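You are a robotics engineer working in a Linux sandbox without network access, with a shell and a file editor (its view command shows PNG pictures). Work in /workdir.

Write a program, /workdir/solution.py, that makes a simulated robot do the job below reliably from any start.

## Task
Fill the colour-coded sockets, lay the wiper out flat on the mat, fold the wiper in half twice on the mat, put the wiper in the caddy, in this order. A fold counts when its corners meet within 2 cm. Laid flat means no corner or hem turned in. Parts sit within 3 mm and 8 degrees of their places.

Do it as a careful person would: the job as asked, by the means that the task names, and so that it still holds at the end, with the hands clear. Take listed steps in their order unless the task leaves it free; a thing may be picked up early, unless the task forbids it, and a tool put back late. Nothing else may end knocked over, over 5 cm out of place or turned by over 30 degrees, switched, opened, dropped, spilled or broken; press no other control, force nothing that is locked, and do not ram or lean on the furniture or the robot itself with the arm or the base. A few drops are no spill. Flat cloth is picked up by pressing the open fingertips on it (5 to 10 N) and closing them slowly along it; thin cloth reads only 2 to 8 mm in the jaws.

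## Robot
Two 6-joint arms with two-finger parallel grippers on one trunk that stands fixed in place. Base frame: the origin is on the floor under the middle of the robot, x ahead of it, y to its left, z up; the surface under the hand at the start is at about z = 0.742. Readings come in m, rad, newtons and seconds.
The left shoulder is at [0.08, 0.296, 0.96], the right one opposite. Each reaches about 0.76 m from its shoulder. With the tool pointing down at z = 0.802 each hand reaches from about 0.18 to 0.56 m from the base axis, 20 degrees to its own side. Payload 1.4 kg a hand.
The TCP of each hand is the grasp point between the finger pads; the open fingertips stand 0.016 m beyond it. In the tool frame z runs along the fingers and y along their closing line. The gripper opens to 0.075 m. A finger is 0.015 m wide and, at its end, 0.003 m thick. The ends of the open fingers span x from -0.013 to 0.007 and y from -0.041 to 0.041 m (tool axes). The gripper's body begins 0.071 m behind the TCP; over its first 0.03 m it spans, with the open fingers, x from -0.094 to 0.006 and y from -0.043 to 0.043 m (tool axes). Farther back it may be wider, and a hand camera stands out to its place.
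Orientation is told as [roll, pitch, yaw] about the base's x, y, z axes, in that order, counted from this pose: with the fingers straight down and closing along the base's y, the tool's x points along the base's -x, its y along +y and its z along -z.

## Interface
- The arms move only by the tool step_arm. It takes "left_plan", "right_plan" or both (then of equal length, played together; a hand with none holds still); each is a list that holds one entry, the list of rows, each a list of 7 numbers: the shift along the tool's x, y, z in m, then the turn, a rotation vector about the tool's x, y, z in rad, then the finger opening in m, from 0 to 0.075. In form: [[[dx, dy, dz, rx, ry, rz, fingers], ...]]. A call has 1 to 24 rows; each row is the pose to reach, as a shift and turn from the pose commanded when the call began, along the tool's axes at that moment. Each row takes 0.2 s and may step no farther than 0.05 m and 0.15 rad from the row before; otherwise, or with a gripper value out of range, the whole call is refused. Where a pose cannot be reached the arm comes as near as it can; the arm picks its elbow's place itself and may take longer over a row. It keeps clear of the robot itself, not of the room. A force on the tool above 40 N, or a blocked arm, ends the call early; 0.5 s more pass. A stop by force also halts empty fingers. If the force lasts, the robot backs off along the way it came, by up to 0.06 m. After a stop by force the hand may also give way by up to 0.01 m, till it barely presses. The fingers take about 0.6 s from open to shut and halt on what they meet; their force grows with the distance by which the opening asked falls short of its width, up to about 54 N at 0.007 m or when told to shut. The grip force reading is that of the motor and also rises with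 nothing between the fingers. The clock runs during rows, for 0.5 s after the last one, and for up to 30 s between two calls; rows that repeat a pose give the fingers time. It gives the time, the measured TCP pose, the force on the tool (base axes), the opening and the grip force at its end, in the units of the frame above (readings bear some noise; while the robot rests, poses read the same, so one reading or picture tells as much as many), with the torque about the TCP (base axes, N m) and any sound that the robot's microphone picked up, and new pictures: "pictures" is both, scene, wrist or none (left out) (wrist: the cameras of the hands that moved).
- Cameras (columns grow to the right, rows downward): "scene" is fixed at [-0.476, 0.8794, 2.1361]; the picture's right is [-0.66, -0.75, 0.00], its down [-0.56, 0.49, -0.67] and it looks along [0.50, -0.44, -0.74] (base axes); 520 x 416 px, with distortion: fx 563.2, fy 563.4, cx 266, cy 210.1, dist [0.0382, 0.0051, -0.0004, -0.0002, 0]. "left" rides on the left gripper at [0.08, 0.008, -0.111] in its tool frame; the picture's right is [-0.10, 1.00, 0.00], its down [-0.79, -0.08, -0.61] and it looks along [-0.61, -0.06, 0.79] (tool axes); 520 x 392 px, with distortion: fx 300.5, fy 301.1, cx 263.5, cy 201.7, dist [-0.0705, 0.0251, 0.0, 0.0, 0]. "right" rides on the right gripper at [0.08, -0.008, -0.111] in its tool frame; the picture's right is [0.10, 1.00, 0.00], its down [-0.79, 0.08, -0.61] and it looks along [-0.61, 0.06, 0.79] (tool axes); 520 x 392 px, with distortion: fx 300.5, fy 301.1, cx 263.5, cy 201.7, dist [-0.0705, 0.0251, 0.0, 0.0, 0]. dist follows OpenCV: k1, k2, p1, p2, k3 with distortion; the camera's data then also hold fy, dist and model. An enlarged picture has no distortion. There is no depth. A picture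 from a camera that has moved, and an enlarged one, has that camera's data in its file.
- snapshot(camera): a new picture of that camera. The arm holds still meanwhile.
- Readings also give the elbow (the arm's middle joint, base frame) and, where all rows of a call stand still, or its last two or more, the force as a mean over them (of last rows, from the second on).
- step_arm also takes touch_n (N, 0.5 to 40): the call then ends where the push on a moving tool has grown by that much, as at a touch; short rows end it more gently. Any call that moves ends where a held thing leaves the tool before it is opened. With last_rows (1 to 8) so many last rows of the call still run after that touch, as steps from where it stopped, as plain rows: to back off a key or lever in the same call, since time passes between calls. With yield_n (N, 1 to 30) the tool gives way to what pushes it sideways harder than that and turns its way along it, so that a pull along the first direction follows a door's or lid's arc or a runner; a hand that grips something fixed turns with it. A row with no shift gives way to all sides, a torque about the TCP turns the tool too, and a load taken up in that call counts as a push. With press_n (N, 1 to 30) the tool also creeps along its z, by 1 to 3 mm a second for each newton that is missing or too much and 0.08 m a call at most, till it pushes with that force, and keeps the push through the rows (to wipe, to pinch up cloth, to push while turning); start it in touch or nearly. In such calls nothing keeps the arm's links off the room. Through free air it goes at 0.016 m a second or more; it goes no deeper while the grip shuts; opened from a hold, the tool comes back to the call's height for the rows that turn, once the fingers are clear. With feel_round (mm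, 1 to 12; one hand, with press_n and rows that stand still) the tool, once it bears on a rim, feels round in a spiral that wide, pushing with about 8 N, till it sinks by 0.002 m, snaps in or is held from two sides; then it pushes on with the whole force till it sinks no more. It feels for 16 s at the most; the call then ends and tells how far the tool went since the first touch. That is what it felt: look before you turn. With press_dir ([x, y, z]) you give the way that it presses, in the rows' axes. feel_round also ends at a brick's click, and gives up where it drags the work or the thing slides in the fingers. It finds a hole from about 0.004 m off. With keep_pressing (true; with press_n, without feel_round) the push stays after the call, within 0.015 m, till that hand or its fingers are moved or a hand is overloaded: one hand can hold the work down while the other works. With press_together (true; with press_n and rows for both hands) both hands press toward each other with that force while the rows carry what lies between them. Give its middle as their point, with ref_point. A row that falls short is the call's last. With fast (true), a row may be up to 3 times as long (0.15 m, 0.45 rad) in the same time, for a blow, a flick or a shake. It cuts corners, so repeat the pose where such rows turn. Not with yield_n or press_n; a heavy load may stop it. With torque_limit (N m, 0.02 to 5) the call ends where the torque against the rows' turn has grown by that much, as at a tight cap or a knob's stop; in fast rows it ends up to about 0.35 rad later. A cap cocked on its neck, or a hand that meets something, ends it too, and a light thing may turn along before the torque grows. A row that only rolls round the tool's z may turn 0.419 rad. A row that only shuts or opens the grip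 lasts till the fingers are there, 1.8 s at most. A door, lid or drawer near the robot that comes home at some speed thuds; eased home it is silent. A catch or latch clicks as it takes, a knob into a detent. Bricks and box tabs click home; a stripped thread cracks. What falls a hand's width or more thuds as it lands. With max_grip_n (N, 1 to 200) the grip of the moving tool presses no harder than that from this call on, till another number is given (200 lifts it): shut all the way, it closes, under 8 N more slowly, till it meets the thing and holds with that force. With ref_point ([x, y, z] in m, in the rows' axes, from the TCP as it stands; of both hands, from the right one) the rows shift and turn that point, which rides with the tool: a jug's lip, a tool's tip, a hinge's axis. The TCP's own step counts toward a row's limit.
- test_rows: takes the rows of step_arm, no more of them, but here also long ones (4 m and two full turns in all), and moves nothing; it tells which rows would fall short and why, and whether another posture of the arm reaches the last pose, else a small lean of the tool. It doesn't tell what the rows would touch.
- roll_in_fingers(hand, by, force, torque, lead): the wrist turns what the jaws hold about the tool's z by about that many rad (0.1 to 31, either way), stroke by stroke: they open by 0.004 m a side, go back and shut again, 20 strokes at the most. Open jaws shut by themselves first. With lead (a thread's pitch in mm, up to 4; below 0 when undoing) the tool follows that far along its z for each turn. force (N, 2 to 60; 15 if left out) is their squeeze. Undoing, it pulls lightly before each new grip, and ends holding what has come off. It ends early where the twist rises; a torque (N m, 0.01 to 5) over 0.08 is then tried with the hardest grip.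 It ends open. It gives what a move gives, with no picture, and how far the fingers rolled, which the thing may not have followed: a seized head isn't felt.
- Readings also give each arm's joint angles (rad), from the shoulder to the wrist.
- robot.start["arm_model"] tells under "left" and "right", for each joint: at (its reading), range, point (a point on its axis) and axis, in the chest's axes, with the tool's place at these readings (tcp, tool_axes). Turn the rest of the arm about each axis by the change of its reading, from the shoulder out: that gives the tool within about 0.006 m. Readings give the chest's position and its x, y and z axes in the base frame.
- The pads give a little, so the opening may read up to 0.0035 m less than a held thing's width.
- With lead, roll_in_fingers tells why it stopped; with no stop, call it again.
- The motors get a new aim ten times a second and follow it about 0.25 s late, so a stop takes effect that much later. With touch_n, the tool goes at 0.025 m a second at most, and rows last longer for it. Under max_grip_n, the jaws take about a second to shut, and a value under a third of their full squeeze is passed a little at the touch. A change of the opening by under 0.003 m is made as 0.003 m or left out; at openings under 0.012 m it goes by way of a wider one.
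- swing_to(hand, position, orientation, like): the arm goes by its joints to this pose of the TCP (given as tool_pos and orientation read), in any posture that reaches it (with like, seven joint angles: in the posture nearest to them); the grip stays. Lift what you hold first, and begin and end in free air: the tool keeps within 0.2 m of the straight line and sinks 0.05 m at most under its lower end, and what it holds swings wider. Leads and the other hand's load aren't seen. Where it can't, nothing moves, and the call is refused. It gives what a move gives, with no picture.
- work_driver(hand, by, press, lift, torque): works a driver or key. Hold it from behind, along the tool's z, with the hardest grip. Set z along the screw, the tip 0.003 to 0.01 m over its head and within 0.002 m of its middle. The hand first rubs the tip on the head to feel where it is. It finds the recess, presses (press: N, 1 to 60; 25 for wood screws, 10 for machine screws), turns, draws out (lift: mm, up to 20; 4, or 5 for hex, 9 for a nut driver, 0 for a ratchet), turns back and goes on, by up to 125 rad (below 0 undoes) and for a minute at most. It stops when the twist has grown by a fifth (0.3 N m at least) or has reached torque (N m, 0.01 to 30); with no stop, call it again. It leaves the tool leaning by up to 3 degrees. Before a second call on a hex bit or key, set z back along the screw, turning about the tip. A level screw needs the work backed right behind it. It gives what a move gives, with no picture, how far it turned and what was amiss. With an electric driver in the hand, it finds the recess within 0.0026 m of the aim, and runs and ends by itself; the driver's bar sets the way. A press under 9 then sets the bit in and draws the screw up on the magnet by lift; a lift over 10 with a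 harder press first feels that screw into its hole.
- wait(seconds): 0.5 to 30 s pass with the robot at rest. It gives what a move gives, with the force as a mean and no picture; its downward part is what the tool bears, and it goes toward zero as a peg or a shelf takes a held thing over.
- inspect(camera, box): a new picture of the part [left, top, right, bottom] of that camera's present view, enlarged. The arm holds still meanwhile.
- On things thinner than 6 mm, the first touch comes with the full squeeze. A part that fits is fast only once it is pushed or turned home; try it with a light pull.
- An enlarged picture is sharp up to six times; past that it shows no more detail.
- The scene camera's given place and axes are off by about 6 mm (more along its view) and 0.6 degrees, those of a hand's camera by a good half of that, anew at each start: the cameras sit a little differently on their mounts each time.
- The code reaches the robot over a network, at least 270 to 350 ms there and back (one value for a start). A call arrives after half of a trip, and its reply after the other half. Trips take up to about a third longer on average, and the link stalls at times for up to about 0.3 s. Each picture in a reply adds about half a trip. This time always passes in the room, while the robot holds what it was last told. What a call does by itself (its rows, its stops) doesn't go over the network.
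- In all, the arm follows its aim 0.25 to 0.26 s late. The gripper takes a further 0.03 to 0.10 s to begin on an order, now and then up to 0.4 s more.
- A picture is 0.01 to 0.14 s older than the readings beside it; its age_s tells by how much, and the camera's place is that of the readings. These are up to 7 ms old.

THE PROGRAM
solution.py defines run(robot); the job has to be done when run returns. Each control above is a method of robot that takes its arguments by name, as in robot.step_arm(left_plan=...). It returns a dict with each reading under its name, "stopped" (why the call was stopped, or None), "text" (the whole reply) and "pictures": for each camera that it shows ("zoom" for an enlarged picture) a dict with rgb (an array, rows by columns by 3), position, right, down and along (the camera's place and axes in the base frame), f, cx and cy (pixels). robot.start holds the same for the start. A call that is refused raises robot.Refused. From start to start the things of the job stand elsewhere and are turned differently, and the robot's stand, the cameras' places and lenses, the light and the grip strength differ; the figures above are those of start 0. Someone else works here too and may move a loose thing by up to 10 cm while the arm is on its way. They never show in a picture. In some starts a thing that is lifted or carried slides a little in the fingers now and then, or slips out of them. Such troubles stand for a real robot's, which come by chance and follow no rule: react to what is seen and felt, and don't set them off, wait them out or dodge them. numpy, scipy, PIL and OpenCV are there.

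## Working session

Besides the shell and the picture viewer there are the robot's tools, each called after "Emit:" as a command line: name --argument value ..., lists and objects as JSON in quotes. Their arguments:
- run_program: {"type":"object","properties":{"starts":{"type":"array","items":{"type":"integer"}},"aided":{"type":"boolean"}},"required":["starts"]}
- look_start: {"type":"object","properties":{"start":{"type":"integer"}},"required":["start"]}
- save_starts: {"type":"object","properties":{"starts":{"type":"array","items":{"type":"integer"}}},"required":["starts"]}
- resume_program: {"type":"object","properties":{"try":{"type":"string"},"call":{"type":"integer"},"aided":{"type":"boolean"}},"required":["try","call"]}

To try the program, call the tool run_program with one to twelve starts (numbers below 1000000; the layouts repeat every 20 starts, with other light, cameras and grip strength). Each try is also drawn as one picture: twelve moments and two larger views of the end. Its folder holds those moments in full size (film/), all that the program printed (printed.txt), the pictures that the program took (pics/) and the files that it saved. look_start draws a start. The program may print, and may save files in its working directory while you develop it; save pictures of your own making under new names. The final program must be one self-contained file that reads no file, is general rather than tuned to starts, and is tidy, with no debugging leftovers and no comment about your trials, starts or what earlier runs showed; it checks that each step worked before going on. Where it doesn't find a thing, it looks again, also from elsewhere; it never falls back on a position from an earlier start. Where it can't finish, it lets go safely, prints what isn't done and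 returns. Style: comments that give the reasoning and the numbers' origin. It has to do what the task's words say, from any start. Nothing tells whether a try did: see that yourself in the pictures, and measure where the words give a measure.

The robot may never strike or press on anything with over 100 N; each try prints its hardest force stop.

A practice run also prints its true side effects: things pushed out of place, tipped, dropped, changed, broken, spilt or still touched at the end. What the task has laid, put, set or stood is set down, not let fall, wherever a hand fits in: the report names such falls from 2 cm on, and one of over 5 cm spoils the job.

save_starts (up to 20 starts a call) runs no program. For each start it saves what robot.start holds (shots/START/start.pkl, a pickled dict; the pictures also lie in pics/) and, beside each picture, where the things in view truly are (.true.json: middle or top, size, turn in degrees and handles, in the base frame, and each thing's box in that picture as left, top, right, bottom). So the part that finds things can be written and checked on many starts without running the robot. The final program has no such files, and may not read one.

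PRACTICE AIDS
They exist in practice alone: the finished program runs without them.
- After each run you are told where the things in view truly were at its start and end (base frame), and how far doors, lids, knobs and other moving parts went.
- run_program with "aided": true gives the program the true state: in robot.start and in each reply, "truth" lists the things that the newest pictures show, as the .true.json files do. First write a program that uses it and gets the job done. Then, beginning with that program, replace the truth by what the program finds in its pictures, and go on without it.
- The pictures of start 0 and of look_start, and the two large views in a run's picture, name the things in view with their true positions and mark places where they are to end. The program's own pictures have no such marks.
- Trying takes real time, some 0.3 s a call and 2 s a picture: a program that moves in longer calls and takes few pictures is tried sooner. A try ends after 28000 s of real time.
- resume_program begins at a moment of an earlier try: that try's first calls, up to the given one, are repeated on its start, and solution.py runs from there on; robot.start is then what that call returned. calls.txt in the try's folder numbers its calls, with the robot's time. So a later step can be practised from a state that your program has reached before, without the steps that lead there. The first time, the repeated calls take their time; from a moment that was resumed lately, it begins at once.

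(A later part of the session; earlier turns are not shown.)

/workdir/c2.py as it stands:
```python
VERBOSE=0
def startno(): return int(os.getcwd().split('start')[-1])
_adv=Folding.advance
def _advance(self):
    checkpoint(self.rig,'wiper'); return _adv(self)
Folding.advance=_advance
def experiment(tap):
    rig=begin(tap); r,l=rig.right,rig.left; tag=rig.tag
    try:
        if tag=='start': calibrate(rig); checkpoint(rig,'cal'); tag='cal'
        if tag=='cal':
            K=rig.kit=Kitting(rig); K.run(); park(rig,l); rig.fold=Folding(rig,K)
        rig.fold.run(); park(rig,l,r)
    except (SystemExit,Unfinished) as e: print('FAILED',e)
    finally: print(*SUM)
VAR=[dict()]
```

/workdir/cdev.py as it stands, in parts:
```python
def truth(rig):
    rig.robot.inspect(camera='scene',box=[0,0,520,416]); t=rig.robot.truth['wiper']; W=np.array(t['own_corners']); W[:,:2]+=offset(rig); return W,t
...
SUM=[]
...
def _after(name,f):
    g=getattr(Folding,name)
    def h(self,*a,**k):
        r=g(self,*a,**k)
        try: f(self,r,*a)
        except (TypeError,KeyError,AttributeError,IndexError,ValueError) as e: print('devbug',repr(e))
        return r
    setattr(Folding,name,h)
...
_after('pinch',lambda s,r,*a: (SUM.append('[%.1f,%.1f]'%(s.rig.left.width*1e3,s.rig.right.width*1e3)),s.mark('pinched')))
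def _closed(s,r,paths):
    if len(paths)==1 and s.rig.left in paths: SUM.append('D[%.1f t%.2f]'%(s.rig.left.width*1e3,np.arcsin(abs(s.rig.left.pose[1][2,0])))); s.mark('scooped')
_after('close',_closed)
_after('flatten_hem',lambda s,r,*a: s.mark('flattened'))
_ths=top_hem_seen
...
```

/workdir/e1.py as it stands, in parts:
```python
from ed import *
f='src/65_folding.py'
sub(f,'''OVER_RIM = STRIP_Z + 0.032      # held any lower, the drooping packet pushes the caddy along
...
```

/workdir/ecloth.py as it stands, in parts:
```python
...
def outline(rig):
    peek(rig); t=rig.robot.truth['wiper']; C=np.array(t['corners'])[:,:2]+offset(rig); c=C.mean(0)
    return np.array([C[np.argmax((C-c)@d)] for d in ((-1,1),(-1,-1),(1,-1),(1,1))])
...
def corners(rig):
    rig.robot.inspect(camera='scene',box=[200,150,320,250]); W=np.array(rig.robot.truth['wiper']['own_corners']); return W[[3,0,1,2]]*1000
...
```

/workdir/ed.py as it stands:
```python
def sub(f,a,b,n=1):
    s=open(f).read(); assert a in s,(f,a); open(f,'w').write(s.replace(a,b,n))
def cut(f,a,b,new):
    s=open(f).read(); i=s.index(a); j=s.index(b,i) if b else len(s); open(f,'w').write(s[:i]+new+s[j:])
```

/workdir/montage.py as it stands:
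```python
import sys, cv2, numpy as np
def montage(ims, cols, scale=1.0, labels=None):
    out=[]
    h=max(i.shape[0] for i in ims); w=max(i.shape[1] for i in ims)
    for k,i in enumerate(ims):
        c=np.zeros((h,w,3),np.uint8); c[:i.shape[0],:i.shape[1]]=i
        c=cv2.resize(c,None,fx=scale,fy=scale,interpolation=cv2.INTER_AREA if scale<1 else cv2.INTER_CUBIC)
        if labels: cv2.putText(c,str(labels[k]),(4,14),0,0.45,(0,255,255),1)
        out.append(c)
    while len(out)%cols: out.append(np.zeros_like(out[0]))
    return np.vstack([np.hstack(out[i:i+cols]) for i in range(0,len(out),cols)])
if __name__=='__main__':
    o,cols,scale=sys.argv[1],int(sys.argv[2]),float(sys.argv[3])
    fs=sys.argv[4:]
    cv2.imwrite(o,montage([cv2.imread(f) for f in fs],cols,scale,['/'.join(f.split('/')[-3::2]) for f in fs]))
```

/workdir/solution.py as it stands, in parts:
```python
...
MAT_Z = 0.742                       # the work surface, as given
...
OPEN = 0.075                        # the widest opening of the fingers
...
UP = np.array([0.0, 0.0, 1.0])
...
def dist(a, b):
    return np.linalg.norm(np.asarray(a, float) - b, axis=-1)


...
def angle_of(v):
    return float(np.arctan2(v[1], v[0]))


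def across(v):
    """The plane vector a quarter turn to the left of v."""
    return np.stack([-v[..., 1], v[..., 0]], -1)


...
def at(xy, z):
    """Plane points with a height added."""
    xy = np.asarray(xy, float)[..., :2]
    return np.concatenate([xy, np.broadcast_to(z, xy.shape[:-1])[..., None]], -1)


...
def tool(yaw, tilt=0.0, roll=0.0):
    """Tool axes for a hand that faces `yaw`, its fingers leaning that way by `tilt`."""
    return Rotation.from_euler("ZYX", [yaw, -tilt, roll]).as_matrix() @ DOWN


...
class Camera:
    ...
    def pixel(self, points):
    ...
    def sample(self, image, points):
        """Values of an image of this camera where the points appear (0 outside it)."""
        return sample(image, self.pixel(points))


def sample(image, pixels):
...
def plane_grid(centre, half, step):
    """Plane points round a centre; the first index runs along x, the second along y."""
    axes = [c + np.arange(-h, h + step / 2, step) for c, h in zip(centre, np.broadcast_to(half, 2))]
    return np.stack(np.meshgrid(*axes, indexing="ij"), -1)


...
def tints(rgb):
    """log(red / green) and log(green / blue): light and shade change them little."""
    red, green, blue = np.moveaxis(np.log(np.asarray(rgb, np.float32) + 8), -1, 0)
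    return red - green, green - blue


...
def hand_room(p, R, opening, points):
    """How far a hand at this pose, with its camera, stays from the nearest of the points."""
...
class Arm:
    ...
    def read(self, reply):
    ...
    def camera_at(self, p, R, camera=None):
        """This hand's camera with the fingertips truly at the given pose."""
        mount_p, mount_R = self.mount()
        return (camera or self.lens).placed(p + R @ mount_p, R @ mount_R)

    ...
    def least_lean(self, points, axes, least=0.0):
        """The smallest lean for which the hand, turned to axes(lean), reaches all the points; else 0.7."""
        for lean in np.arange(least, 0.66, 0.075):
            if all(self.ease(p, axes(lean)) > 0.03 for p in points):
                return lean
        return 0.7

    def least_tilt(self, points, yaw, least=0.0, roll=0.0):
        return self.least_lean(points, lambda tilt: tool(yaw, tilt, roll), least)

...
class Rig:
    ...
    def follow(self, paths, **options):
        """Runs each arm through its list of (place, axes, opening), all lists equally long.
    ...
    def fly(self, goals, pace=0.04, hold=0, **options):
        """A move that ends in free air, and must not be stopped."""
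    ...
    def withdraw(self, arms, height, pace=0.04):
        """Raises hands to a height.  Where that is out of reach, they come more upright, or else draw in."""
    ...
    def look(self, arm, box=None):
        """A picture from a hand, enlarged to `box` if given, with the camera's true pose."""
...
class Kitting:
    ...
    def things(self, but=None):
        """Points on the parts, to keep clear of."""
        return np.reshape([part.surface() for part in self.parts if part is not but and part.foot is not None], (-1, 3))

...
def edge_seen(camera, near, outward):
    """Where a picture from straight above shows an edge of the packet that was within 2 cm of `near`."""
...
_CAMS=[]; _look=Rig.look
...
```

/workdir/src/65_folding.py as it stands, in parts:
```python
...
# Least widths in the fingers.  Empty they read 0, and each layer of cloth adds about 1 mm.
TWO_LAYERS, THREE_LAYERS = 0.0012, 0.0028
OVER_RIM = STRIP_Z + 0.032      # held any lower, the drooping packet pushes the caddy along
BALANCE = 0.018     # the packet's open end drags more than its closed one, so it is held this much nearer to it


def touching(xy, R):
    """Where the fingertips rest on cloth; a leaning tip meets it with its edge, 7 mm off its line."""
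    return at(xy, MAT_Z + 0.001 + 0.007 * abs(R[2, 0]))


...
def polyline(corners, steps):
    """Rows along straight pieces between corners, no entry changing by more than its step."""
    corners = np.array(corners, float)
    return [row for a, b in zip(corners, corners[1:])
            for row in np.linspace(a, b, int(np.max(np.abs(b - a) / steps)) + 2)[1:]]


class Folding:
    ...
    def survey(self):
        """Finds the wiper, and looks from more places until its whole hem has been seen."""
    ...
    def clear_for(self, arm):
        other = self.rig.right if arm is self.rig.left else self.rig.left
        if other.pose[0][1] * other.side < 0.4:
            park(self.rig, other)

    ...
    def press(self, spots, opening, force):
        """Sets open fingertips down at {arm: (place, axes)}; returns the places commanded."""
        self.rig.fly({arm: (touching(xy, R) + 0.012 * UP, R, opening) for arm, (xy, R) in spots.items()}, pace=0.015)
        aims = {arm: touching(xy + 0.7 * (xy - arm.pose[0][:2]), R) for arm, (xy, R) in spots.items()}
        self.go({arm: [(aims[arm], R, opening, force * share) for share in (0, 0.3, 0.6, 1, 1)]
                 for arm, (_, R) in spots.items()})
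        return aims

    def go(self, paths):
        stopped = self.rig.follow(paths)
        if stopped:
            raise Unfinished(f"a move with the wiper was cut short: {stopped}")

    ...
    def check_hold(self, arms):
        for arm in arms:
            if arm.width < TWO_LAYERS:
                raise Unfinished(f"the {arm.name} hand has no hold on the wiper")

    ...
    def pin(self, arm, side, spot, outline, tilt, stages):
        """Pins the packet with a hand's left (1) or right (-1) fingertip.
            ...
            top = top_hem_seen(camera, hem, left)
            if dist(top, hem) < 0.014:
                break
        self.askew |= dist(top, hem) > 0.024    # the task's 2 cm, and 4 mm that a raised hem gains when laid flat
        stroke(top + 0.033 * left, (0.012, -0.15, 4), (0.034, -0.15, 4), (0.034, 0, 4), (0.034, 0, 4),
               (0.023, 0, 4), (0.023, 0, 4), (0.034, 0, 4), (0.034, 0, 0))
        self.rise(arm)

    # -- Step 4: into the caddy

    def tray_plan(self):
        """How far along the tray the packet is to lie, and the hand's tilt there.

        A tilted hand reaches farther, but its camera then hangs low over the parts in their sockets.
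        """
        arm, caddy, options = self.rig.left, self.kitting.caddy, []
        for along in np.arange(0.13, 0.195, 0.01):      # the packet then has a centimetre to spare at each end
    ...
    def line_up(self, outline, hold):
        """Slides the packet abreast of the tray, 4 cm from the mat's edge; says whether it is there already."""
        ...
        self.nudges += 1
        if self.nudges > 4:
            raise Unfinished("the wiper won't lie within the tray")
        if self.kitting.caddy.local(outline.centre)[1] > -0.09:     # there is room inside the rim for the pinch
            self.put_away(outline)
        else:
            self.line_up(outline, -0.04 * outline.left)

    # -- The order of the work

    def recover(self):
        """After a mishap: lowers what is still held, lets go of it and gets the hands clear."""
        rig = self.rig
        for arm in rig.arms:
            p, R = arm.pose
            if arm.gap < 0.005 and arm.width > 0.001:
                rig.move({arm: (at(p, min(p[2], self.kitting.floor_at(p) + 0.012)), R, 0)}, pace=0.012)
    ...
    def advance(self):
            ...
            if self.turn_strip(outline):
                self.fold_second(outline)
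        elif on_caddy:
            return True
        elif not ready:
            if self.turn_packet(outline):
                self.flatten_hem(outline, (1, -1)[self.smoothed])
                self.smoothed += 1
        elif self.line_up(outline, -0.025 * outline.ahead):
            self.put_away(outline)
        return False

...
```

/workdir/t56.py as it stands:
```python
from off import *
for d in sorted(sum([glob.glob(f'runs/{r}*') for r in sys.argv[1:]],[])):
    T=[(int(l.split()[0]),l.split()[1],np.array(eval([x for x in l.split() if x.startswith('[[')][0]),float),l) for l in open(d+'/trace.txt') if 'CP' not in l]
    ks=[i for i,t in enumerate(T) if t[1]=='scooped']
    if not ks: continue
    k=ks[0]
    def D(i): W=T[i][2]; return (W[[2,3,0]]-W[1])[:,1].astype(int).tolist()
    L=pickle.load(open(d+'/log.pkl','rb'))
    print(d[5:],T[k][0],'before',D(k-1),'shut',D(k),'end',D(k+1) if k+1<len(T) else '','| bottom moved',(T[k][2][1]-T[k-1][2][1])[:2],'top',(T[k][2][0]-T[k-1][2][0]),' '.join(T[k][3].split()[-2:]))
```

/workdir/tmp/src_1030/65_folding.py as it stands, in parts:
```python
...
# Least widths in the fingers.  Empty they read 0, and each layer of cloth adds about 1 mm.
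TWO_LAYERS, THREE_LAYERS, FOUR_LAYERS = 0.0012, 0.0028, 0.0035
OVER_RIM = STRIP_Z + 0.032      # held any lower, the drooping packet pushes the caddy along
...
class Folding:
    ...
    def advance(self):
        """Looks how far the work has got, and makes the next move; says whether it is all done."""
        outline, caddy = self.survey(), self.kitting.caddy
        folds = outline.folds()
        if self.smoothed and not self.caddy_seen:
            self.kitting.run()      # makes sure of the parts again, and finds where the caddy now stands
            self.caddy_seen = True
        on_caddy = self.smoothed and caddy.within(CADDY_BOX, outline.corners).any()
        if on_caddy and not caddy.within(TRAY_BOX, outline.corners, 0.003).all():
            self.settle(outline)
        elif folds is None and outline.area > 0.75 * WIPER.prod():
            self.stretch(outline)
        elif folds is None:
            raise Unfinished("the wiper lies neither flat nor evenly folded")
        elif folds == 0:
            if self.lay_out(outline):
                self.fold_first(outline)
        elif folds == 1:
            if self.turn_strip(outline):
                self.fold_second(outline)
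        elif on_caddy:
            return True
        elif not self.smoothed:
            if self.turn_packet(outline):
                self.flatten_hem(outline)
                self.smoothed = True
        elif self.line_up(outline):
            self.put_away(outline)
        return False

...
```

```bash
cd /workdir && python3 t56.py 160 164 | cut -c1-150; cat runs/18[012]_start54/printed.txt | cut -c1-600; python3 t35.py 2>&1 | head -3; cat t35.py
```

```text
160_start20 336 before [-1, -8, -4] shut [-1, -8, -4] end [0, -5, -1] | bottom moved [ 0. -2.] top [ 0. -2.  0.] top21 w4.5,75.0
160_start21 346 before [-2, -2, 0] shut [-1, -2, 0] end [-1, 1, 2] | bottom moved [ 0. -1.] top [ 1. -1.  0.] top21 w3.9,74.5
160_start24 495 before [-1, 0, 1] shut [-2, 0, 6] end [-1, 1, 18] | bottom moved [ 0. -1.] top [ 0.  4. -2.] top23 w3.2,75.0
160_start25 417 before [-2, -8, -7] shut [-2, -8, -7] end [0, 0, 1] | bottom moved [ 1. -1.] top [ 0. -1.  0.] top22 w4.8,75.1
160_start28 552 before [-2, 2, 7] shut [-2, 3, 11] end [8, 13, 16] | bottom moved [ 1. -2.] top [3. 2. 0.] top23 w3.2,74.5
160_start29 361 before [-1, -4, -2] shut [-2, -5, -2] end [0, -1, 0] | bottom moved [ 0. -1.] top [ 0. -1.  0.] top19 w4.0,75.0
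160_start30 359 before [-1, -4, 4] shut [-1, -4, 4] end [0, -2, 4] | bottom moved [0. 0.] top [0. 0. 0.] top22 w3.9,75.0
160_start32 394 before [0, 1, 3] shut [0, 1, 3] end [0, 2, 3] | bottom moved [ 0. -1.] top [-1. -1.  0.] top21 w4.7,74.5
160_start35 345 before [0, -13, -9] shut [1, -10, -4] end [0, -2, 2] | bottom moved [ 1. -9.] top [ 2. -4.  0.] top20 w3.2,74.5
160_start37 368 before [0, -7, -1] shut [0, -7, -1] end [0, 0, 4] | bottom moved [ 1. -7.] top [ 0. -7.  0.] top22 w3.9,75.0
160_start38 408 before [-1, -2, 4] shut [-1, -1, 10] end [1, 9, 53] | bottom moved [2. 2.] top [ 6.  8. -2.] top24 w1.8,74.9
164_start24 413 before [-1, 3, 9] shut [-1, 3, 8] end [0, 6, 13] | bottom moved [-2. -6.] top [-2. -7.  0.] top19 w5.5,11.5
164_start27 424 before [-1, -12, -10] shut [-1, -12, -10] end [-1, -5, 23] | bottom moved [ 2. -2.] top [ 3. -2. -1.] top28 w1.9,11.5
164_start28 421 before [-1, -12, -8] shut [-2, -13, -8] end [-2, -8, 6] | bottom moved [-2. -9.] top [-2. -9.  0.] top20 w6.5,12.4
164_start31 504 before [-2, -7, -2] shut [-2, -7, -2] end [0, -3, 4] | bottom moved [-1. -4.] top [-1. -4.  0.] top20 w9.0,11.7
164_start38 392 before [-1, -5, 1] shut [-1, 2, 7] end [0, 17, 21] | bottom moved [-3. -7.] top [-2. -1.  1.] top26 w4.0,11.5
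164_start42 349 before [0, -8, -6] shut [-1, -5, 3] end [0, 2, 18] | bottom moved [ -2. -15.] top [ 0. -6. -3.] top28 w3.3,11.8
164_start43 446 before [0, 2, 5] shut [-1, 1, 5] end [-1, 4, 11] | bottom moved [-1. -3.] top [-1. -3.  0.] top21 w4.3,11.6
164_start46 499 before [-2, -7, 1] shut [-2, -7, 1] end [0, -1, 4] | bottom moved [-2. -5.] top [-3. -5.  0.] top22 w5.6,11.8
164_start53 479 before [-1, -5, -3] shut [-1, -6, 0] end [-2, -2, 10] | bottom moved [-3. -8.] top [-1. -5. -2.] top31 w3.2,12.2
164_start54 416 before [-1, -14, -9] shut [-1, -14, -10] end [-1, -9, 26] | bottom moved [ -1. -13.] top [ -1. -14.   0.] top25 w2.1,11.4
164_start56 359 before [-1, -3, 0] shut [-1, -3, 0] end [-1, 1, 5] | bottom moved [-4. -4.] top [-4. -4.  0.] top26 w4.3,12.2
164_start59 414 before [-1, 0, 5] shut [-1, 0, 4] end [0, 2, 6] | bottom moved [-3. -5.] top [-3. -6.  0.] top25 w3.7,12.4
variant 1
{'pin': 45, 'roll': (-0.07, -0.3), 'F': 8, 'y': -0.26, 'off': 0.042}
before w74.7 b0 -1,3,1|-14,1,10|-9,0,9 hz1 top18 max17; tilt0.30 shut w8.4 b12 -1,3,2|-13,1,12|-7,2,9 hz1 top27 max18; the left hand can't reach [0.562 0.163 0.782]
variant 0
{'pin': 45, 'roll': (-0.07, -0.3), 'F': 8, 'y': -0.26, 'off': 0.027}
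before w74.7 b0 -1,4,1|-14,1,10|-9,1,9 hz1 top18 max17; tilt0.22 shut w8.7 b9 -1,3,2|-13,0,11|-8,0,9 hz1 top26 max17; END w75.0 b251 1,5,1|-8,2,14|4,7,8 hz3 top25 max16; turn5 [157. -17.] first0.22 last0.22 cad0

variant 1
{'pin': 45, 'roll': (-0.07, -0.3), 'F': 8, 'y': -0.26, 'off': 0.042}
before w74.7 b0 -1,3,1|-15,0,10|-10,0,9 hz1 top18 max18; tilt0.30 shut w8.4 b11 -1,3,2|-13,1,12|-6,3,9 hz1 top28 max18; END w75.0 b250 0,6,2|-10,5,13|2,8,8 hz3 top25 max17; turn9 [161. -22.] first0.30 last0.30 cad0

Traceback (most recent call last):
  File "/workdir/t35.py", line 5, in <module>
    which=sys.argv[1].split(',')
from off import *
from montage import montage
# ortho crops of the surveys: which = index of the 'seen' line among packets (0 first, -1 last); 's' = last strip
ims=[];lab=[]
which=sys.argv[1].split(',')
for d in sorted(sum([glob.glob(f'runs/{r}*') for r in sys.argv[2:]],[])):
    try: T=[l for l in open(d+'/trace.txt') if ' seen ' in l]
    except: continue
    Pk=[int(l.split()[0]) for l in T if 'folds2' in l]; St=[int(l.split()[0]) for l in T if 'folds1' in l]
    if not Pk: continue
    CC=cams(d)
    for w in which:
        try: n=St[-1] if w=='s' else Pk[int(w)]
        except: continue
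        S=[c for c in CC if not c.d['zoom'] and n-9<=c.d['n']<=n and c.d['pose'][0][2]>0.9]
        W=np.array(S[-1].d['truth']['wiper']['own_corners'])[:,:2]+off(S[-1]); half=.16 if w=='s' else .11
        o=Outline(S,W.mean(0),PACKET_Z)
        g=plane_grid(o.centre,half,half/100)[::-1,::-1]; P3=at(g,PACKET_Z); acc=0;ws=1e-9
        for c in S:
            px=c.pixel(P3); k=((sample(c.clear,px)>0.99)*((c.p[2]-MAT_Z)/dist(P3,c.p)**3)**4)[...,None]; acc=acc+k*sample(c.rgb,px); ws=ws+k
        im=(acc/ws); im=np.clip((im-20)*1.25,0,255)
        ims.append(np.ascontiguousarray(im.astype(np.uint8)[...,::-1])); lab.append(d[5:].replace('start','')+':'+w)
cv2.imwrite('tmp/a.png',montage(ims,6,1.0,lab))
```

```bash
cd /workdir && for r in 171 172 173 174 175 176 177 178 179 180; do echo == $r; cat runs/${r}_start54/printed.txt | cut -c1-700 | grep -v "^variant\|^$"; done 2>/dev/null | head -60; cat t49.py
```

```text
== 171
{'pin': 33, 'roll': (-0.09, -0.3), 'F': 8, 'y': -0.26}
before w74.7 b0 -1,4,1|-14,1,10|-9,1,9 top18 max17; tilt0.15 shut w3.3 b7 -1,3,2|-14,0,11|-7,0,9 top24 max18; up w3.0 b93 -2,3,2|-14,-1,12|-1,2,9 top74 max18; in w3.3 b237 2,3,1|-6,1,13|9,7,8 top36 max17; out w40.2 b237 2,3,1|-5,1,13|10,7,8 top27 max17; cad0
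== 172
{'pin': 50, 'roll': (-0.06, -0.3), 'F': 8, 'y': -0.26}
before w74.7 b0 -1,3,1|-14,0,10|-9,0,9 top18 max17; tilt0.15 shut w7.2 b5 -1,3,2|-13,0,11|-9,-3,9 top29 max17; up w5.1 b106 -2,3,2|-14,-1,12|-6,-1,10 top89 max18; in w5.1 b232 2,3,1|-9,-1,13|3,5,9 top51 max17; out w40.2 b232 2,4,1|-9,-1,13|3,6,9 top27 max17; cad0
== 173
{'pin': 45, 'roll': (-0.07, -0.3), 'F': 8, 'y': -0.26, 'side': 1, 'way': [(-170, 80, -0.2), (-130, 130, -0.2), (-30, 130, -0.2), (0, 80, -0.2)], 're': -0.2}
before w74.7 b0 -1,3,1|-15,1,10|-10,0,9 hz1 top18 max18; tilt0.15 shut w8.4 b6 -2,3,2|-14,-1,11|-9,-1,9 hz1 top27 max18; 0 w7.8 b91 -2,3,1|-17,-1,7|-5,3,4 hz1 top107 max18; 1 w7.8 b191 -10,15,9|-25,15,4|-29,19,23 hz13 top155 max42; 2 w7.8 b283 -14,16,9|-28,18,7|-30,22,26 hz13 top154 max45; 3 w7.8 b285 -21,6,0|-28,9,0|-58,-7,17 hz3 top109 max61; 4 w7.8 b287 -24,5,0|-35,4,1|-42,8,28 hz3 top45 max51; out w39.9 b289 -31,0,1|-40,-5,0|-37,11,20 hz3 top30 max43; cad0
== 174
{'pin': 45, 'roll': (-0.07, -0.3), 'F': 8, 'y': -0.26, 'off': 0.015}
before w74.7 b0 -1,3,1|-14,1,10|-10,0,9 hz1 top18 max17; tilt0.15 shut w9.0 b9 -1,3,2|-14,0,11|-9,0,9 hz1 top27 max18; END w75.0 b243 1,4,1|-9,2,13|2,5,8 hz3 top27 max16; turn-3 [148. -13.] first0.00 last0.00 cad0
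== 175
{'pin': 45, 'roll': (-0.07, -0.3), 'F': 8, 'y': -0.26, 'side': 1, 'way': [(-170, 30, -0.3), (-135, 45, -0.3), (-80, 45, -0.3), (-30, 35, -0.3), (0, 25, -0.3)], 're': -0.2}
before w74.7 b0 -1,3,1|-14,1,10|-10,0,9 hz1 top18 max17; tilt0.15 shut w8.7 b7 -1,4,2|-14,0,11|-8,0,9 hz1 top28 max18; 0 w7.2 b49 -1,3,2|-13,-1,12|-2,3,9 hz1 top59 max18; 1 w7.2 b87 -1,3,2|-12,-1,12|-2,4,8 hz1 top67 max17; 2 w7.2 b139 -1,3,2|-12,-1,12|2,7,7 hz1 top68 max17; 3 w7.2 b205 2,4,1|7,-0,15|10,7,5 hz36 top63 max17; 4 w7.2 b215 1,3,1|3,-1,16|3,8,1 hz17 top53 max17; 5 w7.2 b234 2,3,1|-7,0,13|7,8,9 hz3 top41 max17; END w75.0 b226 3,3,1|-7,1,13|9,6,9 hz3 top25 max17; turn-11 [148. -14.] first0.00 last0.00 cad0
== 176
{'pin': 45, 'roll': (-0.07, -0.3), 'F': 8, 'y': -0.26, 'off': 0.01, 'fix': [(12, 30, 55, 12), (12, 30, 55, 12)]}
before w74.7 b0 -1,3,1|-15,1,10|-10,0,9 hz1 top18 max18; tilt0.15 shut w8.7 b7 -1,3,2|-13,0,11|-7,0,9 hz1 top27 max17; END w75.0 b236 3,4,1|-7,3,13|5,6,9 hz3 top27 max16; turn-5 [148. -13.] first0.00 last0.00 cad0
fix w12.0 b236 3,5,1|-7,4,13|-0,6,9 hz3 top26 max15; fix w12.0 b236 3,5,1|-8,3,13|-2,5,9 hz3 top26 max16; 
== 177
{'pin': 42, 'roll': (-0.075, -0.3), 'F': 8, 'y': -0.275, 'E90': 1, 'end': 0.088, 'side': 1}
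before w74.7 b0 -3,-1,1|0,-14,10|0,-10,9 hz1 top18 max17; tilt0.15 shut w8.1 b6 -3,-0,1|-1,-14,10|-1,-9,9 hz1 top27 max17; 0 w6.9 b122 -2,-1,2|3,-14,9|3,-10,9 hz1 top89 max17; 1 w6.9 b203 -3,-1,1|2,-15,8|0,-10,8 hz1 top84 max17; 2 w7.2 b274 4,-3,2|10,-17,9|8,-13,9 hz3 top50 max21; END w75.0 b263 3,-5,2|5,-18,9|5,-14,9 hz3 top34 max21; turn-13 [141. -16.] first0.00 last0.00 cad0
== 178
{'pin': 45, 'roll': (-0.07, -0.3), 'F': 8, 'y': -0.26, 'off': 0.01, 'iron': [(25, 10), (25, 62), (85, 10)]}
before w74.7 b0 -1,3,1|-14,0,10|-10,0,9 hz1 top18 max17; tilt0.15 shut w8.4 b8 -1,3,2|-13,0,12|-7,0,9 hz1 top27 max18; END w74.7 b235 4,5,1|-6,4,13|6,8,10 hz3 top26 max15; turn-5 [147. -14.] first0.00 last0.00 cad0
iron w75.0 b235 3,5,1|-7,4,13|13,14,10 hz3 top23 max22; iron w74.7 b234 4,5,1|-6,4,13|13,11,10 hz3 top23 max20; iron w74.7 b234 3,5,1|-6,5,13|13,12,10 hz3 top21 max20; 
== 179
{'pin': 45, 'roll': (-0.07, -0.3), 'F': 8, 'y': -0.26, 'off': 0.027}
before w74.7 b0 -1,4,1|-14,1,10|-10,0,9 hz1 top18 max17; tilt0.22 shut w8.4 b8 -1,4,2|-13,1,11|-7,1,8 hz1 top26 max17; the left hand can't reach [0.547 0.183 0.791]
== 180
{'pin': 45, 'roll': (-0.07, -0.3), 'F': 8, 'y': -0.26, 'off': 0.042}
before w74.7 b0 -1,3,1|-14,1,10|-9,0,9 hz1 top18 max17; tilt0.30 shut w8.4 b12 -1,3,2|-13,1,12|-7,2,9 hz1 top27 max18; the left hand can't reach [0.562 0.163 0.782]
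import glob,cv2,json,sys
from montage import montage
sel=[f for r in sys.argv[3:] for f in sorted(glob.glob(f'runs/{r}*/pics/*zoom.png')) if json.load(open(f[:-4]+'.json'))['f']>1700]
cv2.imwrite('tmp/a.png',montage([cv2.imread(f) for f in sel],int(sys.argv[1]),float(sys.argv[2]),[f[5:8]+f[-13:-9] for f in sel]))
```

```bash
cd /workdir && python3 t35.py -2,-1 184
```

```text
(no output)
```

View /workdir/tmp/a.png

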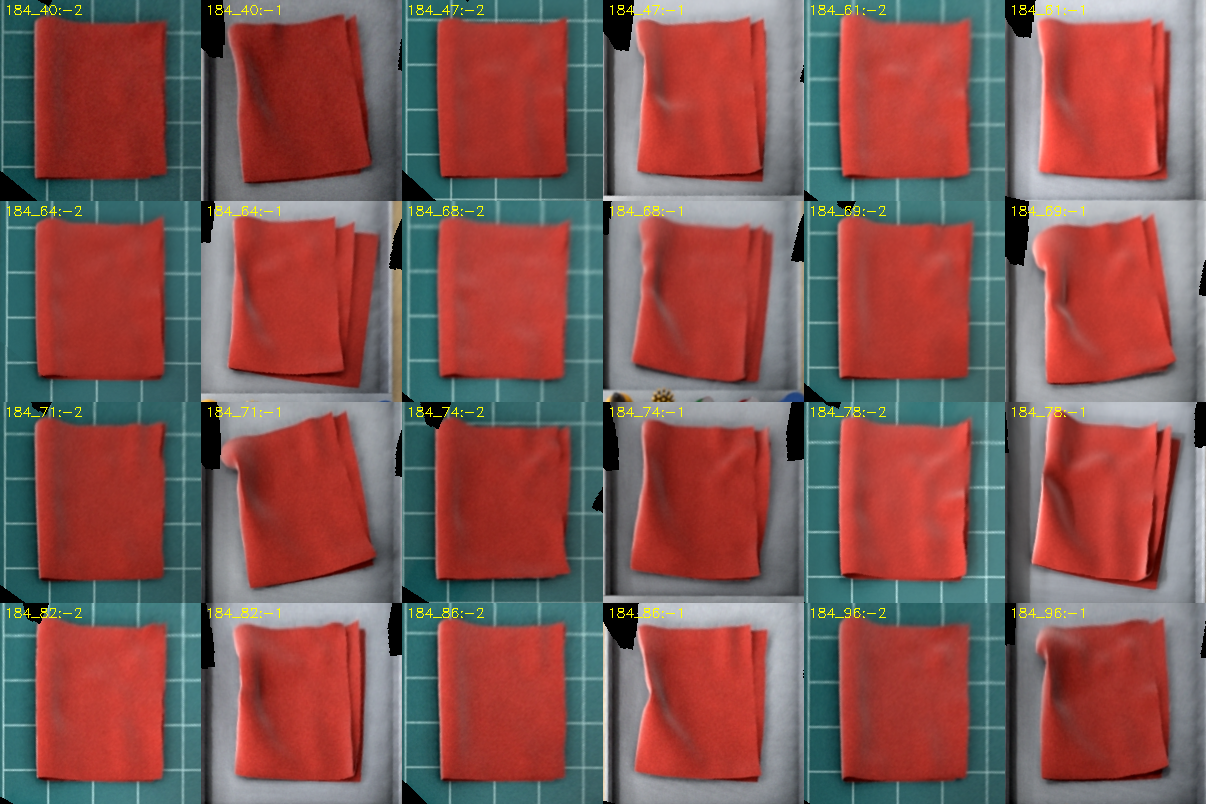

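```bash
cd /workdir && cp -r src tmp/src_D && python3 - <<'E'
from ed import *
f='src/65_folding.py'
old=open('tmp/src_1030/65_folding.py').read()
a=old.index("    # -- Step 4: into the caddy"); b=old.index("    # -- The order of the work")
cut(f,"    # -- Step 4: into the caddy","    # -- The order of the work",old[a:b])
sub(f,"self.line_up(outline, -0.025 * outline.ahead)","self.line_up(outline)")
sub(f,"TWO_LAYERS, THREE_LAYERS = 0.0012, 0.0028","TWO_LAYERS, THREE_LAYERS, FOUR_LAYERS = 0.0012, 0.0028, 0.0035")
cut(f,"BALANCE = ","\n\ndef touching","")
cut('cdev.py',"def _closed","_after('flatten_hem'","")
E
cat > x13.py <<'E'
def rel(self,tag,o):
    W,t=truth(self.rig)
    D=np.c_[(W[[2,3,0],:2]-W[1,:2])@np.c_[o.left,o.ahead],W[[2,3,0],2]-W[1,2]]*1e3
    b=(W[1,:2]-getattr(self,'_Wl',W)[1,:2])@o.left*1e3; self._Wl=W
    SUM.append(f"{tag}(b{b:.0f} "+','.join(f'{v:.0f}' for v in D[:,0])+f" z{D[:,2].max():.0f} m{dist(W[:,None],W).max()*1e3:.0f})")
    return W,D
def tipzoom(rig,arm,half=80):
    u,v=arm.camera_at(np.zeros(3),np.eye(3)).pixel(np.zeros(3)); return rig.look(arm,[u-half,v-0.85*half,u+half,v+0.65*half])
def enter(self,o,fold,tag,h=0.002,under=0.018,saw=0,pin=False,keep=False,F=0):
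    rig, arm, left, yaw = self.rig, self.rig.left, o.left, angle_of(o.ahead)
    slant = arm.least_lean([at(fold - 0.035 * left, z) for z in (MAT_Z, OVER_RIM)], lambda slant: tool(yaw + slant, 0, -0.9))
    R = tool(yaw + slant, 0, -0.9)
    self.clear_for(arm)
    rig.fly({arm:(at(fold+0.02*left,MAT_Z+0.06),R,0.028)},hold=1); camera=rig.look(arm)
    edge = edge_seen(camera, fold, left)
    if pin:
        spot = edge - 0.105 * left
        la = tool(yaw, rig.right.least_tilt([at(spot, z) for z in (MAT_Z, 0.8)], yaw, roll=0.3), 0.3)
        rig.fly({rig.right: (at(spot - 0.03 * left, 0.81), la, 0.012)})
        self.press({rig.right: (spot, la)}, 0.012, 4)
    def pose(gap, under, lag, side=0):
        return touching(edge - under * left + side*o.ahead, R) + h * UP - gap / 2 * R[:, 1] + lag, R, gap
    lag = np.zeros(3)
    for height in (0.008, 0.001):
        rig.fly({arm: pose(0.028, -0.01, lag + height * UP)}, pace=0.012)
        lag += 0.7 * (pose(0.028, -0.01, height * UP)[0] - arm.pose[0])
    if saw:
        us=np.arange(-0.006,under,0.0012); rows=[(0.028,u,saw*(1 if i//2%2 else -1)) for i,u in enumerate(us)]+[(0.028,under,0)]*2
    else: rows=[(g,u,0) for g,u in polyline([(0.028,-0.01),(0.028,under)],[0.0045,0.004])]
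    self.go({arm: [(*pose(g,u,lag,s),F) for g,u,s in rows]})
    tipzoom(rig,arm)
    rows=polyline([(0.028,under),(0,under+0.008)],[0.0045,0.004]); rows+=rows[-1:]*3
    rig.follow({arm: [pose(g,u,lag) for g,u in rows]})
    w=arm.width*1e3
    if not keep:
        self.go({arm: [pose(g,u,lag) for g,u in polyline([(0,under+0.008),(0.028,under),(0.028,-0.015)],[0.006,0.006])]})
        rig.withdraw([arm],MAT_Z+0.04)
    if pin: self.rise(rig.right)
    rel(self,f'{tag}:{w:.1f}',o)
    return edge
def scoop(self,o):
    rig=self.rig; fold=o.corners[[0,3]].mean(0); rel(self,'\n  before',o)
    k=ORDER.index(startno())
    probes=[('base',0,{}),('far',.04,{}),('near',-.04,{}),('touch',0,dict(h=0,F=1.5)),('saw',0,dict(saw=.006,pin=True))]
    for tag,offs,kw in probes[:1]+probes[1:][k%4:]+probes[1:][:k%4]:
        try: e=enter(self,o,fold+offs*o.ahead,tag,**kw); fold=e-offs*o.ahead
        except Unfinished as x: SUM.append(f'{tag}!{x}'); self.recover()
    enter(self,o,fold,'\n  BAD',h=0.008,under=(0.010,0.016)[k%2],keep=True)
    self.check_hold([rig.left])
Folding.scoop=scoop
def top_seen(camera, near, inward):
    steps = plane_grid([0.02, 0], [0.034, 0.003], 0.0005)
    colours = camera.sample(camera.rgb, at(near + steps @ [inward, across(inward)], MAT_Z + 0.014)).mean(1)
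    rise = np.log((colours[4:, 0] + 8) / (colours[:-4, 0] + 8)) * (tints(colours[4:])[0] > 0.25)
    peaks = (rise >= 0.5 * rise.max()) & (rise == ndimage.maximum_filter1d(rise, 7))
    return near + steps[2:-2, 0, 0][peaks][-1] * inward
def correct(self):
    rig,arm,caddy=self.rig,self.rig.left,self.kitting.caddy
    k=ORDER.index(startno()); var=VARS[k//2%len(VARS)]; SUM.append('\n  '+str(var))
    o=self.survey(); left,yaw=o.left,angle_of(o.ahead)
    for back in np.arange(var.get('a',0.025),0.09,0.01):
        hem=o.corners[2]-back*o.ahead
        tilt=arm.least_tilt([at(hem+d*left,MAT_Z+z) for d in (0,.06) for z in (0,.06)],yaw)
        if tilt<0.62 and hand_room(at(hem+.03*left,MAT_Z),tool(yaw,tilt),0.05,self.kitting.things())>0.008: break
    SUM.append(f'back{back*1e3:.0f} t{tilt:.2f}'); R=tool(yaw,tilt)
    for i in range(4):
        rig.fly({arm:(at(hem,MAT_Z+0.06),R,0.012)},hold=1); cam=rig.look(arm)
        hem=edge_seen(cam,hem,-left); top=top_seen(cam,hem,left); _CAMS[-1]['ref']=top,left
        W,D=rel(self,'h%.0f'%((top-hem)@left*1e3),o); s=D[2,0]*1e-3
        if i==3 or s<0.004: break
        top=hem+(s-min(D[:,0].min()*1e-3,0))*left; X=s+var.get('x',0.012); F=var['F']
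        if var.get('pin'):
            g=min(OPEN,s+X+0.012)
            self.go(self.pin(arm,-1,hem+0.005*left,o,tilt,[(g,0.003/g,F),(g-X,0.003/(g-X),F),(g-X,0.003/(g-X),F),(g-X,0.003/(g-X),0)]))
        else:
            a=top+var.get('d',0.025)*left; b=a-X*left
            rig.fly({arm:(at(a,MAT_Z+0.035),R,0.012)})
            self.press({arm:(a,R)},0.012,F)
            self.go({arm:[(touching(xy,R)+0.003*UP,R,0.012,F) for xy in np.linspace(a,b,int(X/.006)+2)]})
            end=touching(b+((b-arm.pose[0][:2])@left)*left,R)+0.003*UP
            self.go({arm:[(end,R,0.012,F)]*2}); rel(self,'  held',o)
            self.go({arm:[(touching(b,R)+0.003*UP,R,0.012,0)]})
        rig.withdraw([arm],MAT_Z+0.04,pace=0.015)
    self.rise(arm); self.survey()
    raise SystemExit('end')
_pa2=Folding.put_away
def _put2(self,o): _pa2(self,o); correct(self)
Folding.put_away=_put2
VARS=[dict(F=3),dict(F=1),dict(F=8),dict(F=4,pin=1),dict(F=3,d=0.055),dict(F=3,x=0.025,d=0.035)]
ORDER=[78,64,68,40,54,27,38,42,53,24,28,35]
E
./mk.sh cdev.py x13.py c2.py && python3 - <<'E'
import ast,builtins,sys
src=open('/workdir/solution.py').read()
g={'__name__':'x'}; exec(compile(src,'s','exec'),g)
import symtable
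def walk(t):
    for s in t.get_symbols():
        if s.is_global() and s.is_referenced() and s.get_name() not in g and not hasattr(builtins,s.get_name()): print('undefined',s.get_name(),t.get_name())
    for c in t.get_children(): walk(c)
walk(symtable.symtable(src,'s','exec'))
E
```

```text
undefined s top
undefined z top
undefined far top
undefined thick top
undefined x top
undefined y top
undefined half top
undefined P _mark
```

```bash
cd /workdir && cat x13.py && wc -l src/*.py
```

```text
def rel(self,tag,o):
    W,t=truth(self.rig)
    D=np.c_[(W[[2,3,0],:2]-W[1,:2])@np.c_[o.left,o.ahead],W[[2,3,0],2]-W[1,2]]*1e3
    b=(W[1,:2]-getattr(self,'_Wl',W)[1,:2])@o.left*1e3; self._Wl=W
    SUM.append(f"{tag}(b{b:.0f} "+','.join(f'{v:.0f}' for v in D[:,0])+f" z{D[:,2].max():.0f} m{dist(W[:,None],W).max()*1e3:.0f})")
    return W,D
def tipzoom(rig,arm,half=80):
    u,v=arm.camera_at(np.zeros(3),np.eye(3)).pixel(np.zeros(3)); return rig.look(arm,[u-half,v-0.85*half,u+half,v+0.65*half])
def enter(self,o,fold,tag,h=0.002,under=0.018,saw=0,pin=False,keep=False,F=0):
    rig, arm, left, yaw = self.rig, self.rig.left, o.left, angle_of(o.ahead)
    slant = arm.least_lean([at(fold - 0.035 * left, z) for z in (MAT_Z, OVER_RIM)], lambda slant: tool(yaw + slant, 0, -0.9))
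    R = tool(yaw + slant, 0, -0.9)
    self.clear_for(arm)
    rig.fly({arm:(at(fold+0.02*left,MAT_Z+0.06),R,0.028)},hold=1); camera=rig.look(arm)
    edge = edge_seen(camera, fold, left)
    if pin:
        spot = edge - 0.105 * left
        la = tool(yaw, rig.right.least_tilt([at(spot, z) for z in (MAT_Z, 0.8)], yaw, roll=0.3), 0.3)
        rig.fly({rig.right: (at(spot - 0.03 * left, 0.81), la, 0.012)})
        self.press({rig.right: (spot, la)}, 0.012, 4)
    def pose(gap, under, lag, side=0):
        return touching(edge - under * left + side*o.ahead, R) + h * UP - gap / 2 * R[:, 1] + lag, R, gap
    lag = np.zeros(3)
    for height in (0.008, 0.001):
        rig.fly({arm: pose(0.028, -0.01, lag + height * UP)}, pace=0.012)
        lag += 0.7 * (pose(0.028, -0.01, height * UP)[0] - arm.pose[0])
    if saw:
        us=np.arange(-0.006,under,0.0012); rows=[(0.028,u,saw*(1 if i//2%2 else -1)) for i,u in enumerate(us)]+[(0.028,under,0)]*2
    else: rows=[(g,u,0) for g,u in polyline([(0.028,-0.01),(0.028,under)],[0.0045,0.004])]
    self.go({arm: [(*pose(g,u,lag,s),F) for g,u,s in rows]})
    tipzoom(rig,arm)
    rows=polyline([(0.028,under),(0,under+0.008)],[0.0045,0.004]); rows+=rows[-1:]*3
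    rig.follow({arm: [pose(g,u,lag) for g,u in rows]})
    w=arm.width*1e3
    if not keep:
        self.go({arm: [pose(g,u,lag) for g,u in polyline([(0,under+0.008),(0.028,under),(0.028,-0.015)],[0.006,0.006])]})
        rig.withdraw([arm],MAT_Z+0.04)
    if pin: self.rise(rig.right)
    rel(self,f'{tag}:{w:.1f}',o)
    return edge
def scoop(self,o):
    rig=self.rig; fold=o.corners[[0,3]].mean(0); rel(self,'\n  before',o)
    k=ORDER.index(startno())
    probes=[('base',0,{}),('far',.04,{}),('near',-.04,{}),('touch',0,dict(h=0,F=1.5)),('saw',0,dict(saw=.006,pin=True))]
    for tag,offs,kw in probes[:1]+probes[1:][k%4:]+probes[1:][:k%4]:
        try: e=enter(self,o,fold+offs*o.ahead,tag,**kw); fold=e-offs*o.ahead
        except Unfinished as x: SUM.append(f'{tag}!{x}'); self.recover()
    enter(self,o,fold,'\n  BAD',h=0.008,under=(0.010,0.016)[k%2],keep=True)
    self.check_hold([rig.left])
Folding.scoop=scoop
def top_seen(camera, near, inward):
    steps = plane_grid([0.02, 0], [0.034, 0.003], 0.0005)
    colours = camera.sample(camera.rgb, at(near + steps @ [inward, across(inward)], MAT_Z + 0.014)).mean(1)
    rise = np.log((colours[4:, 0] + 8) / (colours[:-4, 0] + 8)) * (tints(colours[4:])[0] > 0.25)
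    peaks = (rise >= 0.5 * rise.max()) & (rise == ndimage.maximum_filter1d(rise, 7))
    return near + steps[2:-2, 0, 0][peaks][-1] * inward
def correct(self):
    rig,arm,caddy=self.rig,self.rig.left,self.kitting.caddy
    k=ORDER.index(startno()); var=VARS[k//2%len(VARS)]; SUM.append('\n  '+str(var))
    o=self.survey(); left,yaw=o.left,angle_of(o.ahead)
    for back in np.arange(var.get('a',0.025),0.09,0.01):
        hem=o.corners[2]-back*o.ahead
        tilt=arm.least_tilt([at(hem+d*left,MAT_Z+z) for d in (0,.06) for z in (0,.06)],yaw)
        if tilt<0.62 and hand_room(at(hem+.03*left,MAT_Z),tool(yaw,tilt),0.05,self.kitting.things())>0.008: break
    SUM.append(f'back{back*1e3:.0f} t{tilt:.2f}'); R=tool(yaw,tilt)
    for i in range(4):
        rig.fly({arm:(at(hem,MAT_Z+0.06),R,0.012)},hold=1); cam=rig.look(arm)
        hem=edge_seen(cam,hem,-left); top=top_seen(cam,hem,left); _CAMS[-1]['ref']=top,left
        W,D=rel(self,'h%.0f'%((top-hem)@left*1e3),o); s=D[2,0]*1e-3
        if i==3 or s<0.004: break
        top=hem+(s-min(D[:,0].min()*1e-3,0))*left; X=s+var.get('x',0.012); F=var['F']
        if var.get('pin'):
            g=min(OPEN,s+X+0.012)
            self.go(self.pin(arm,-1,hem+0.005*left,o,tilt,[(g,0.003/g,F),(g-X,0.003/(g-X),F),(g-X,0.003/(g-X),F),(g-X,0.003/(g-X),0)]))
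        else:
            a=top+var.get('d',0.025)*left; b=a-X*left
            rig.fly({arm:(at(a,MAT_Z+0.035),R,0.012)})
            self.press({arm:(a,R)},0.012,F)
            self.go({arm:[(touching(xy,R)+0.003*UP,R,0.012,F) for xy in np.linspace(a,b,int(X/.006)+2)]})
            end=touching(b+((b-arm.pose[0][:2])@left)*left,R)+0.003*UP
            self.go({arm:[(end,R,0.012,F)]*2}); rel(self,'  held',o)
            self.go({arm:[(touching(b,R)+0.003*UP,R,0.012,0)]})
        rig.withdraw([arm],MAT_Z+0.04,pace=0.015)
    self.rise(arm); self.survey()
    raise SystemExit('end')
_pa2=Folding.put_away
def _put2(self,o): _pa2(self,o); correct(self)
Folding.put_away=_put2
VARS=[dict(F=3),dict(F=1),dict(F=8),dict(F=4,pin=1),dict(F=3,d=0.055),dict(F=3,x=0.025,d=0.035)]
ORDER=[78,64,68,40,54,27,38,42,53,24,28,35]
   170 src/10_geometry.py
    96 src/15_vision.py
   371 src/20_arm.py
   199 src/30_mat.py
   263 src/50_parts.py
   362 src/55_kitting.py
   123 src/60_wiper.py
   601 src/65_folding.py
    23 src/90_run.py
  2208 total
```

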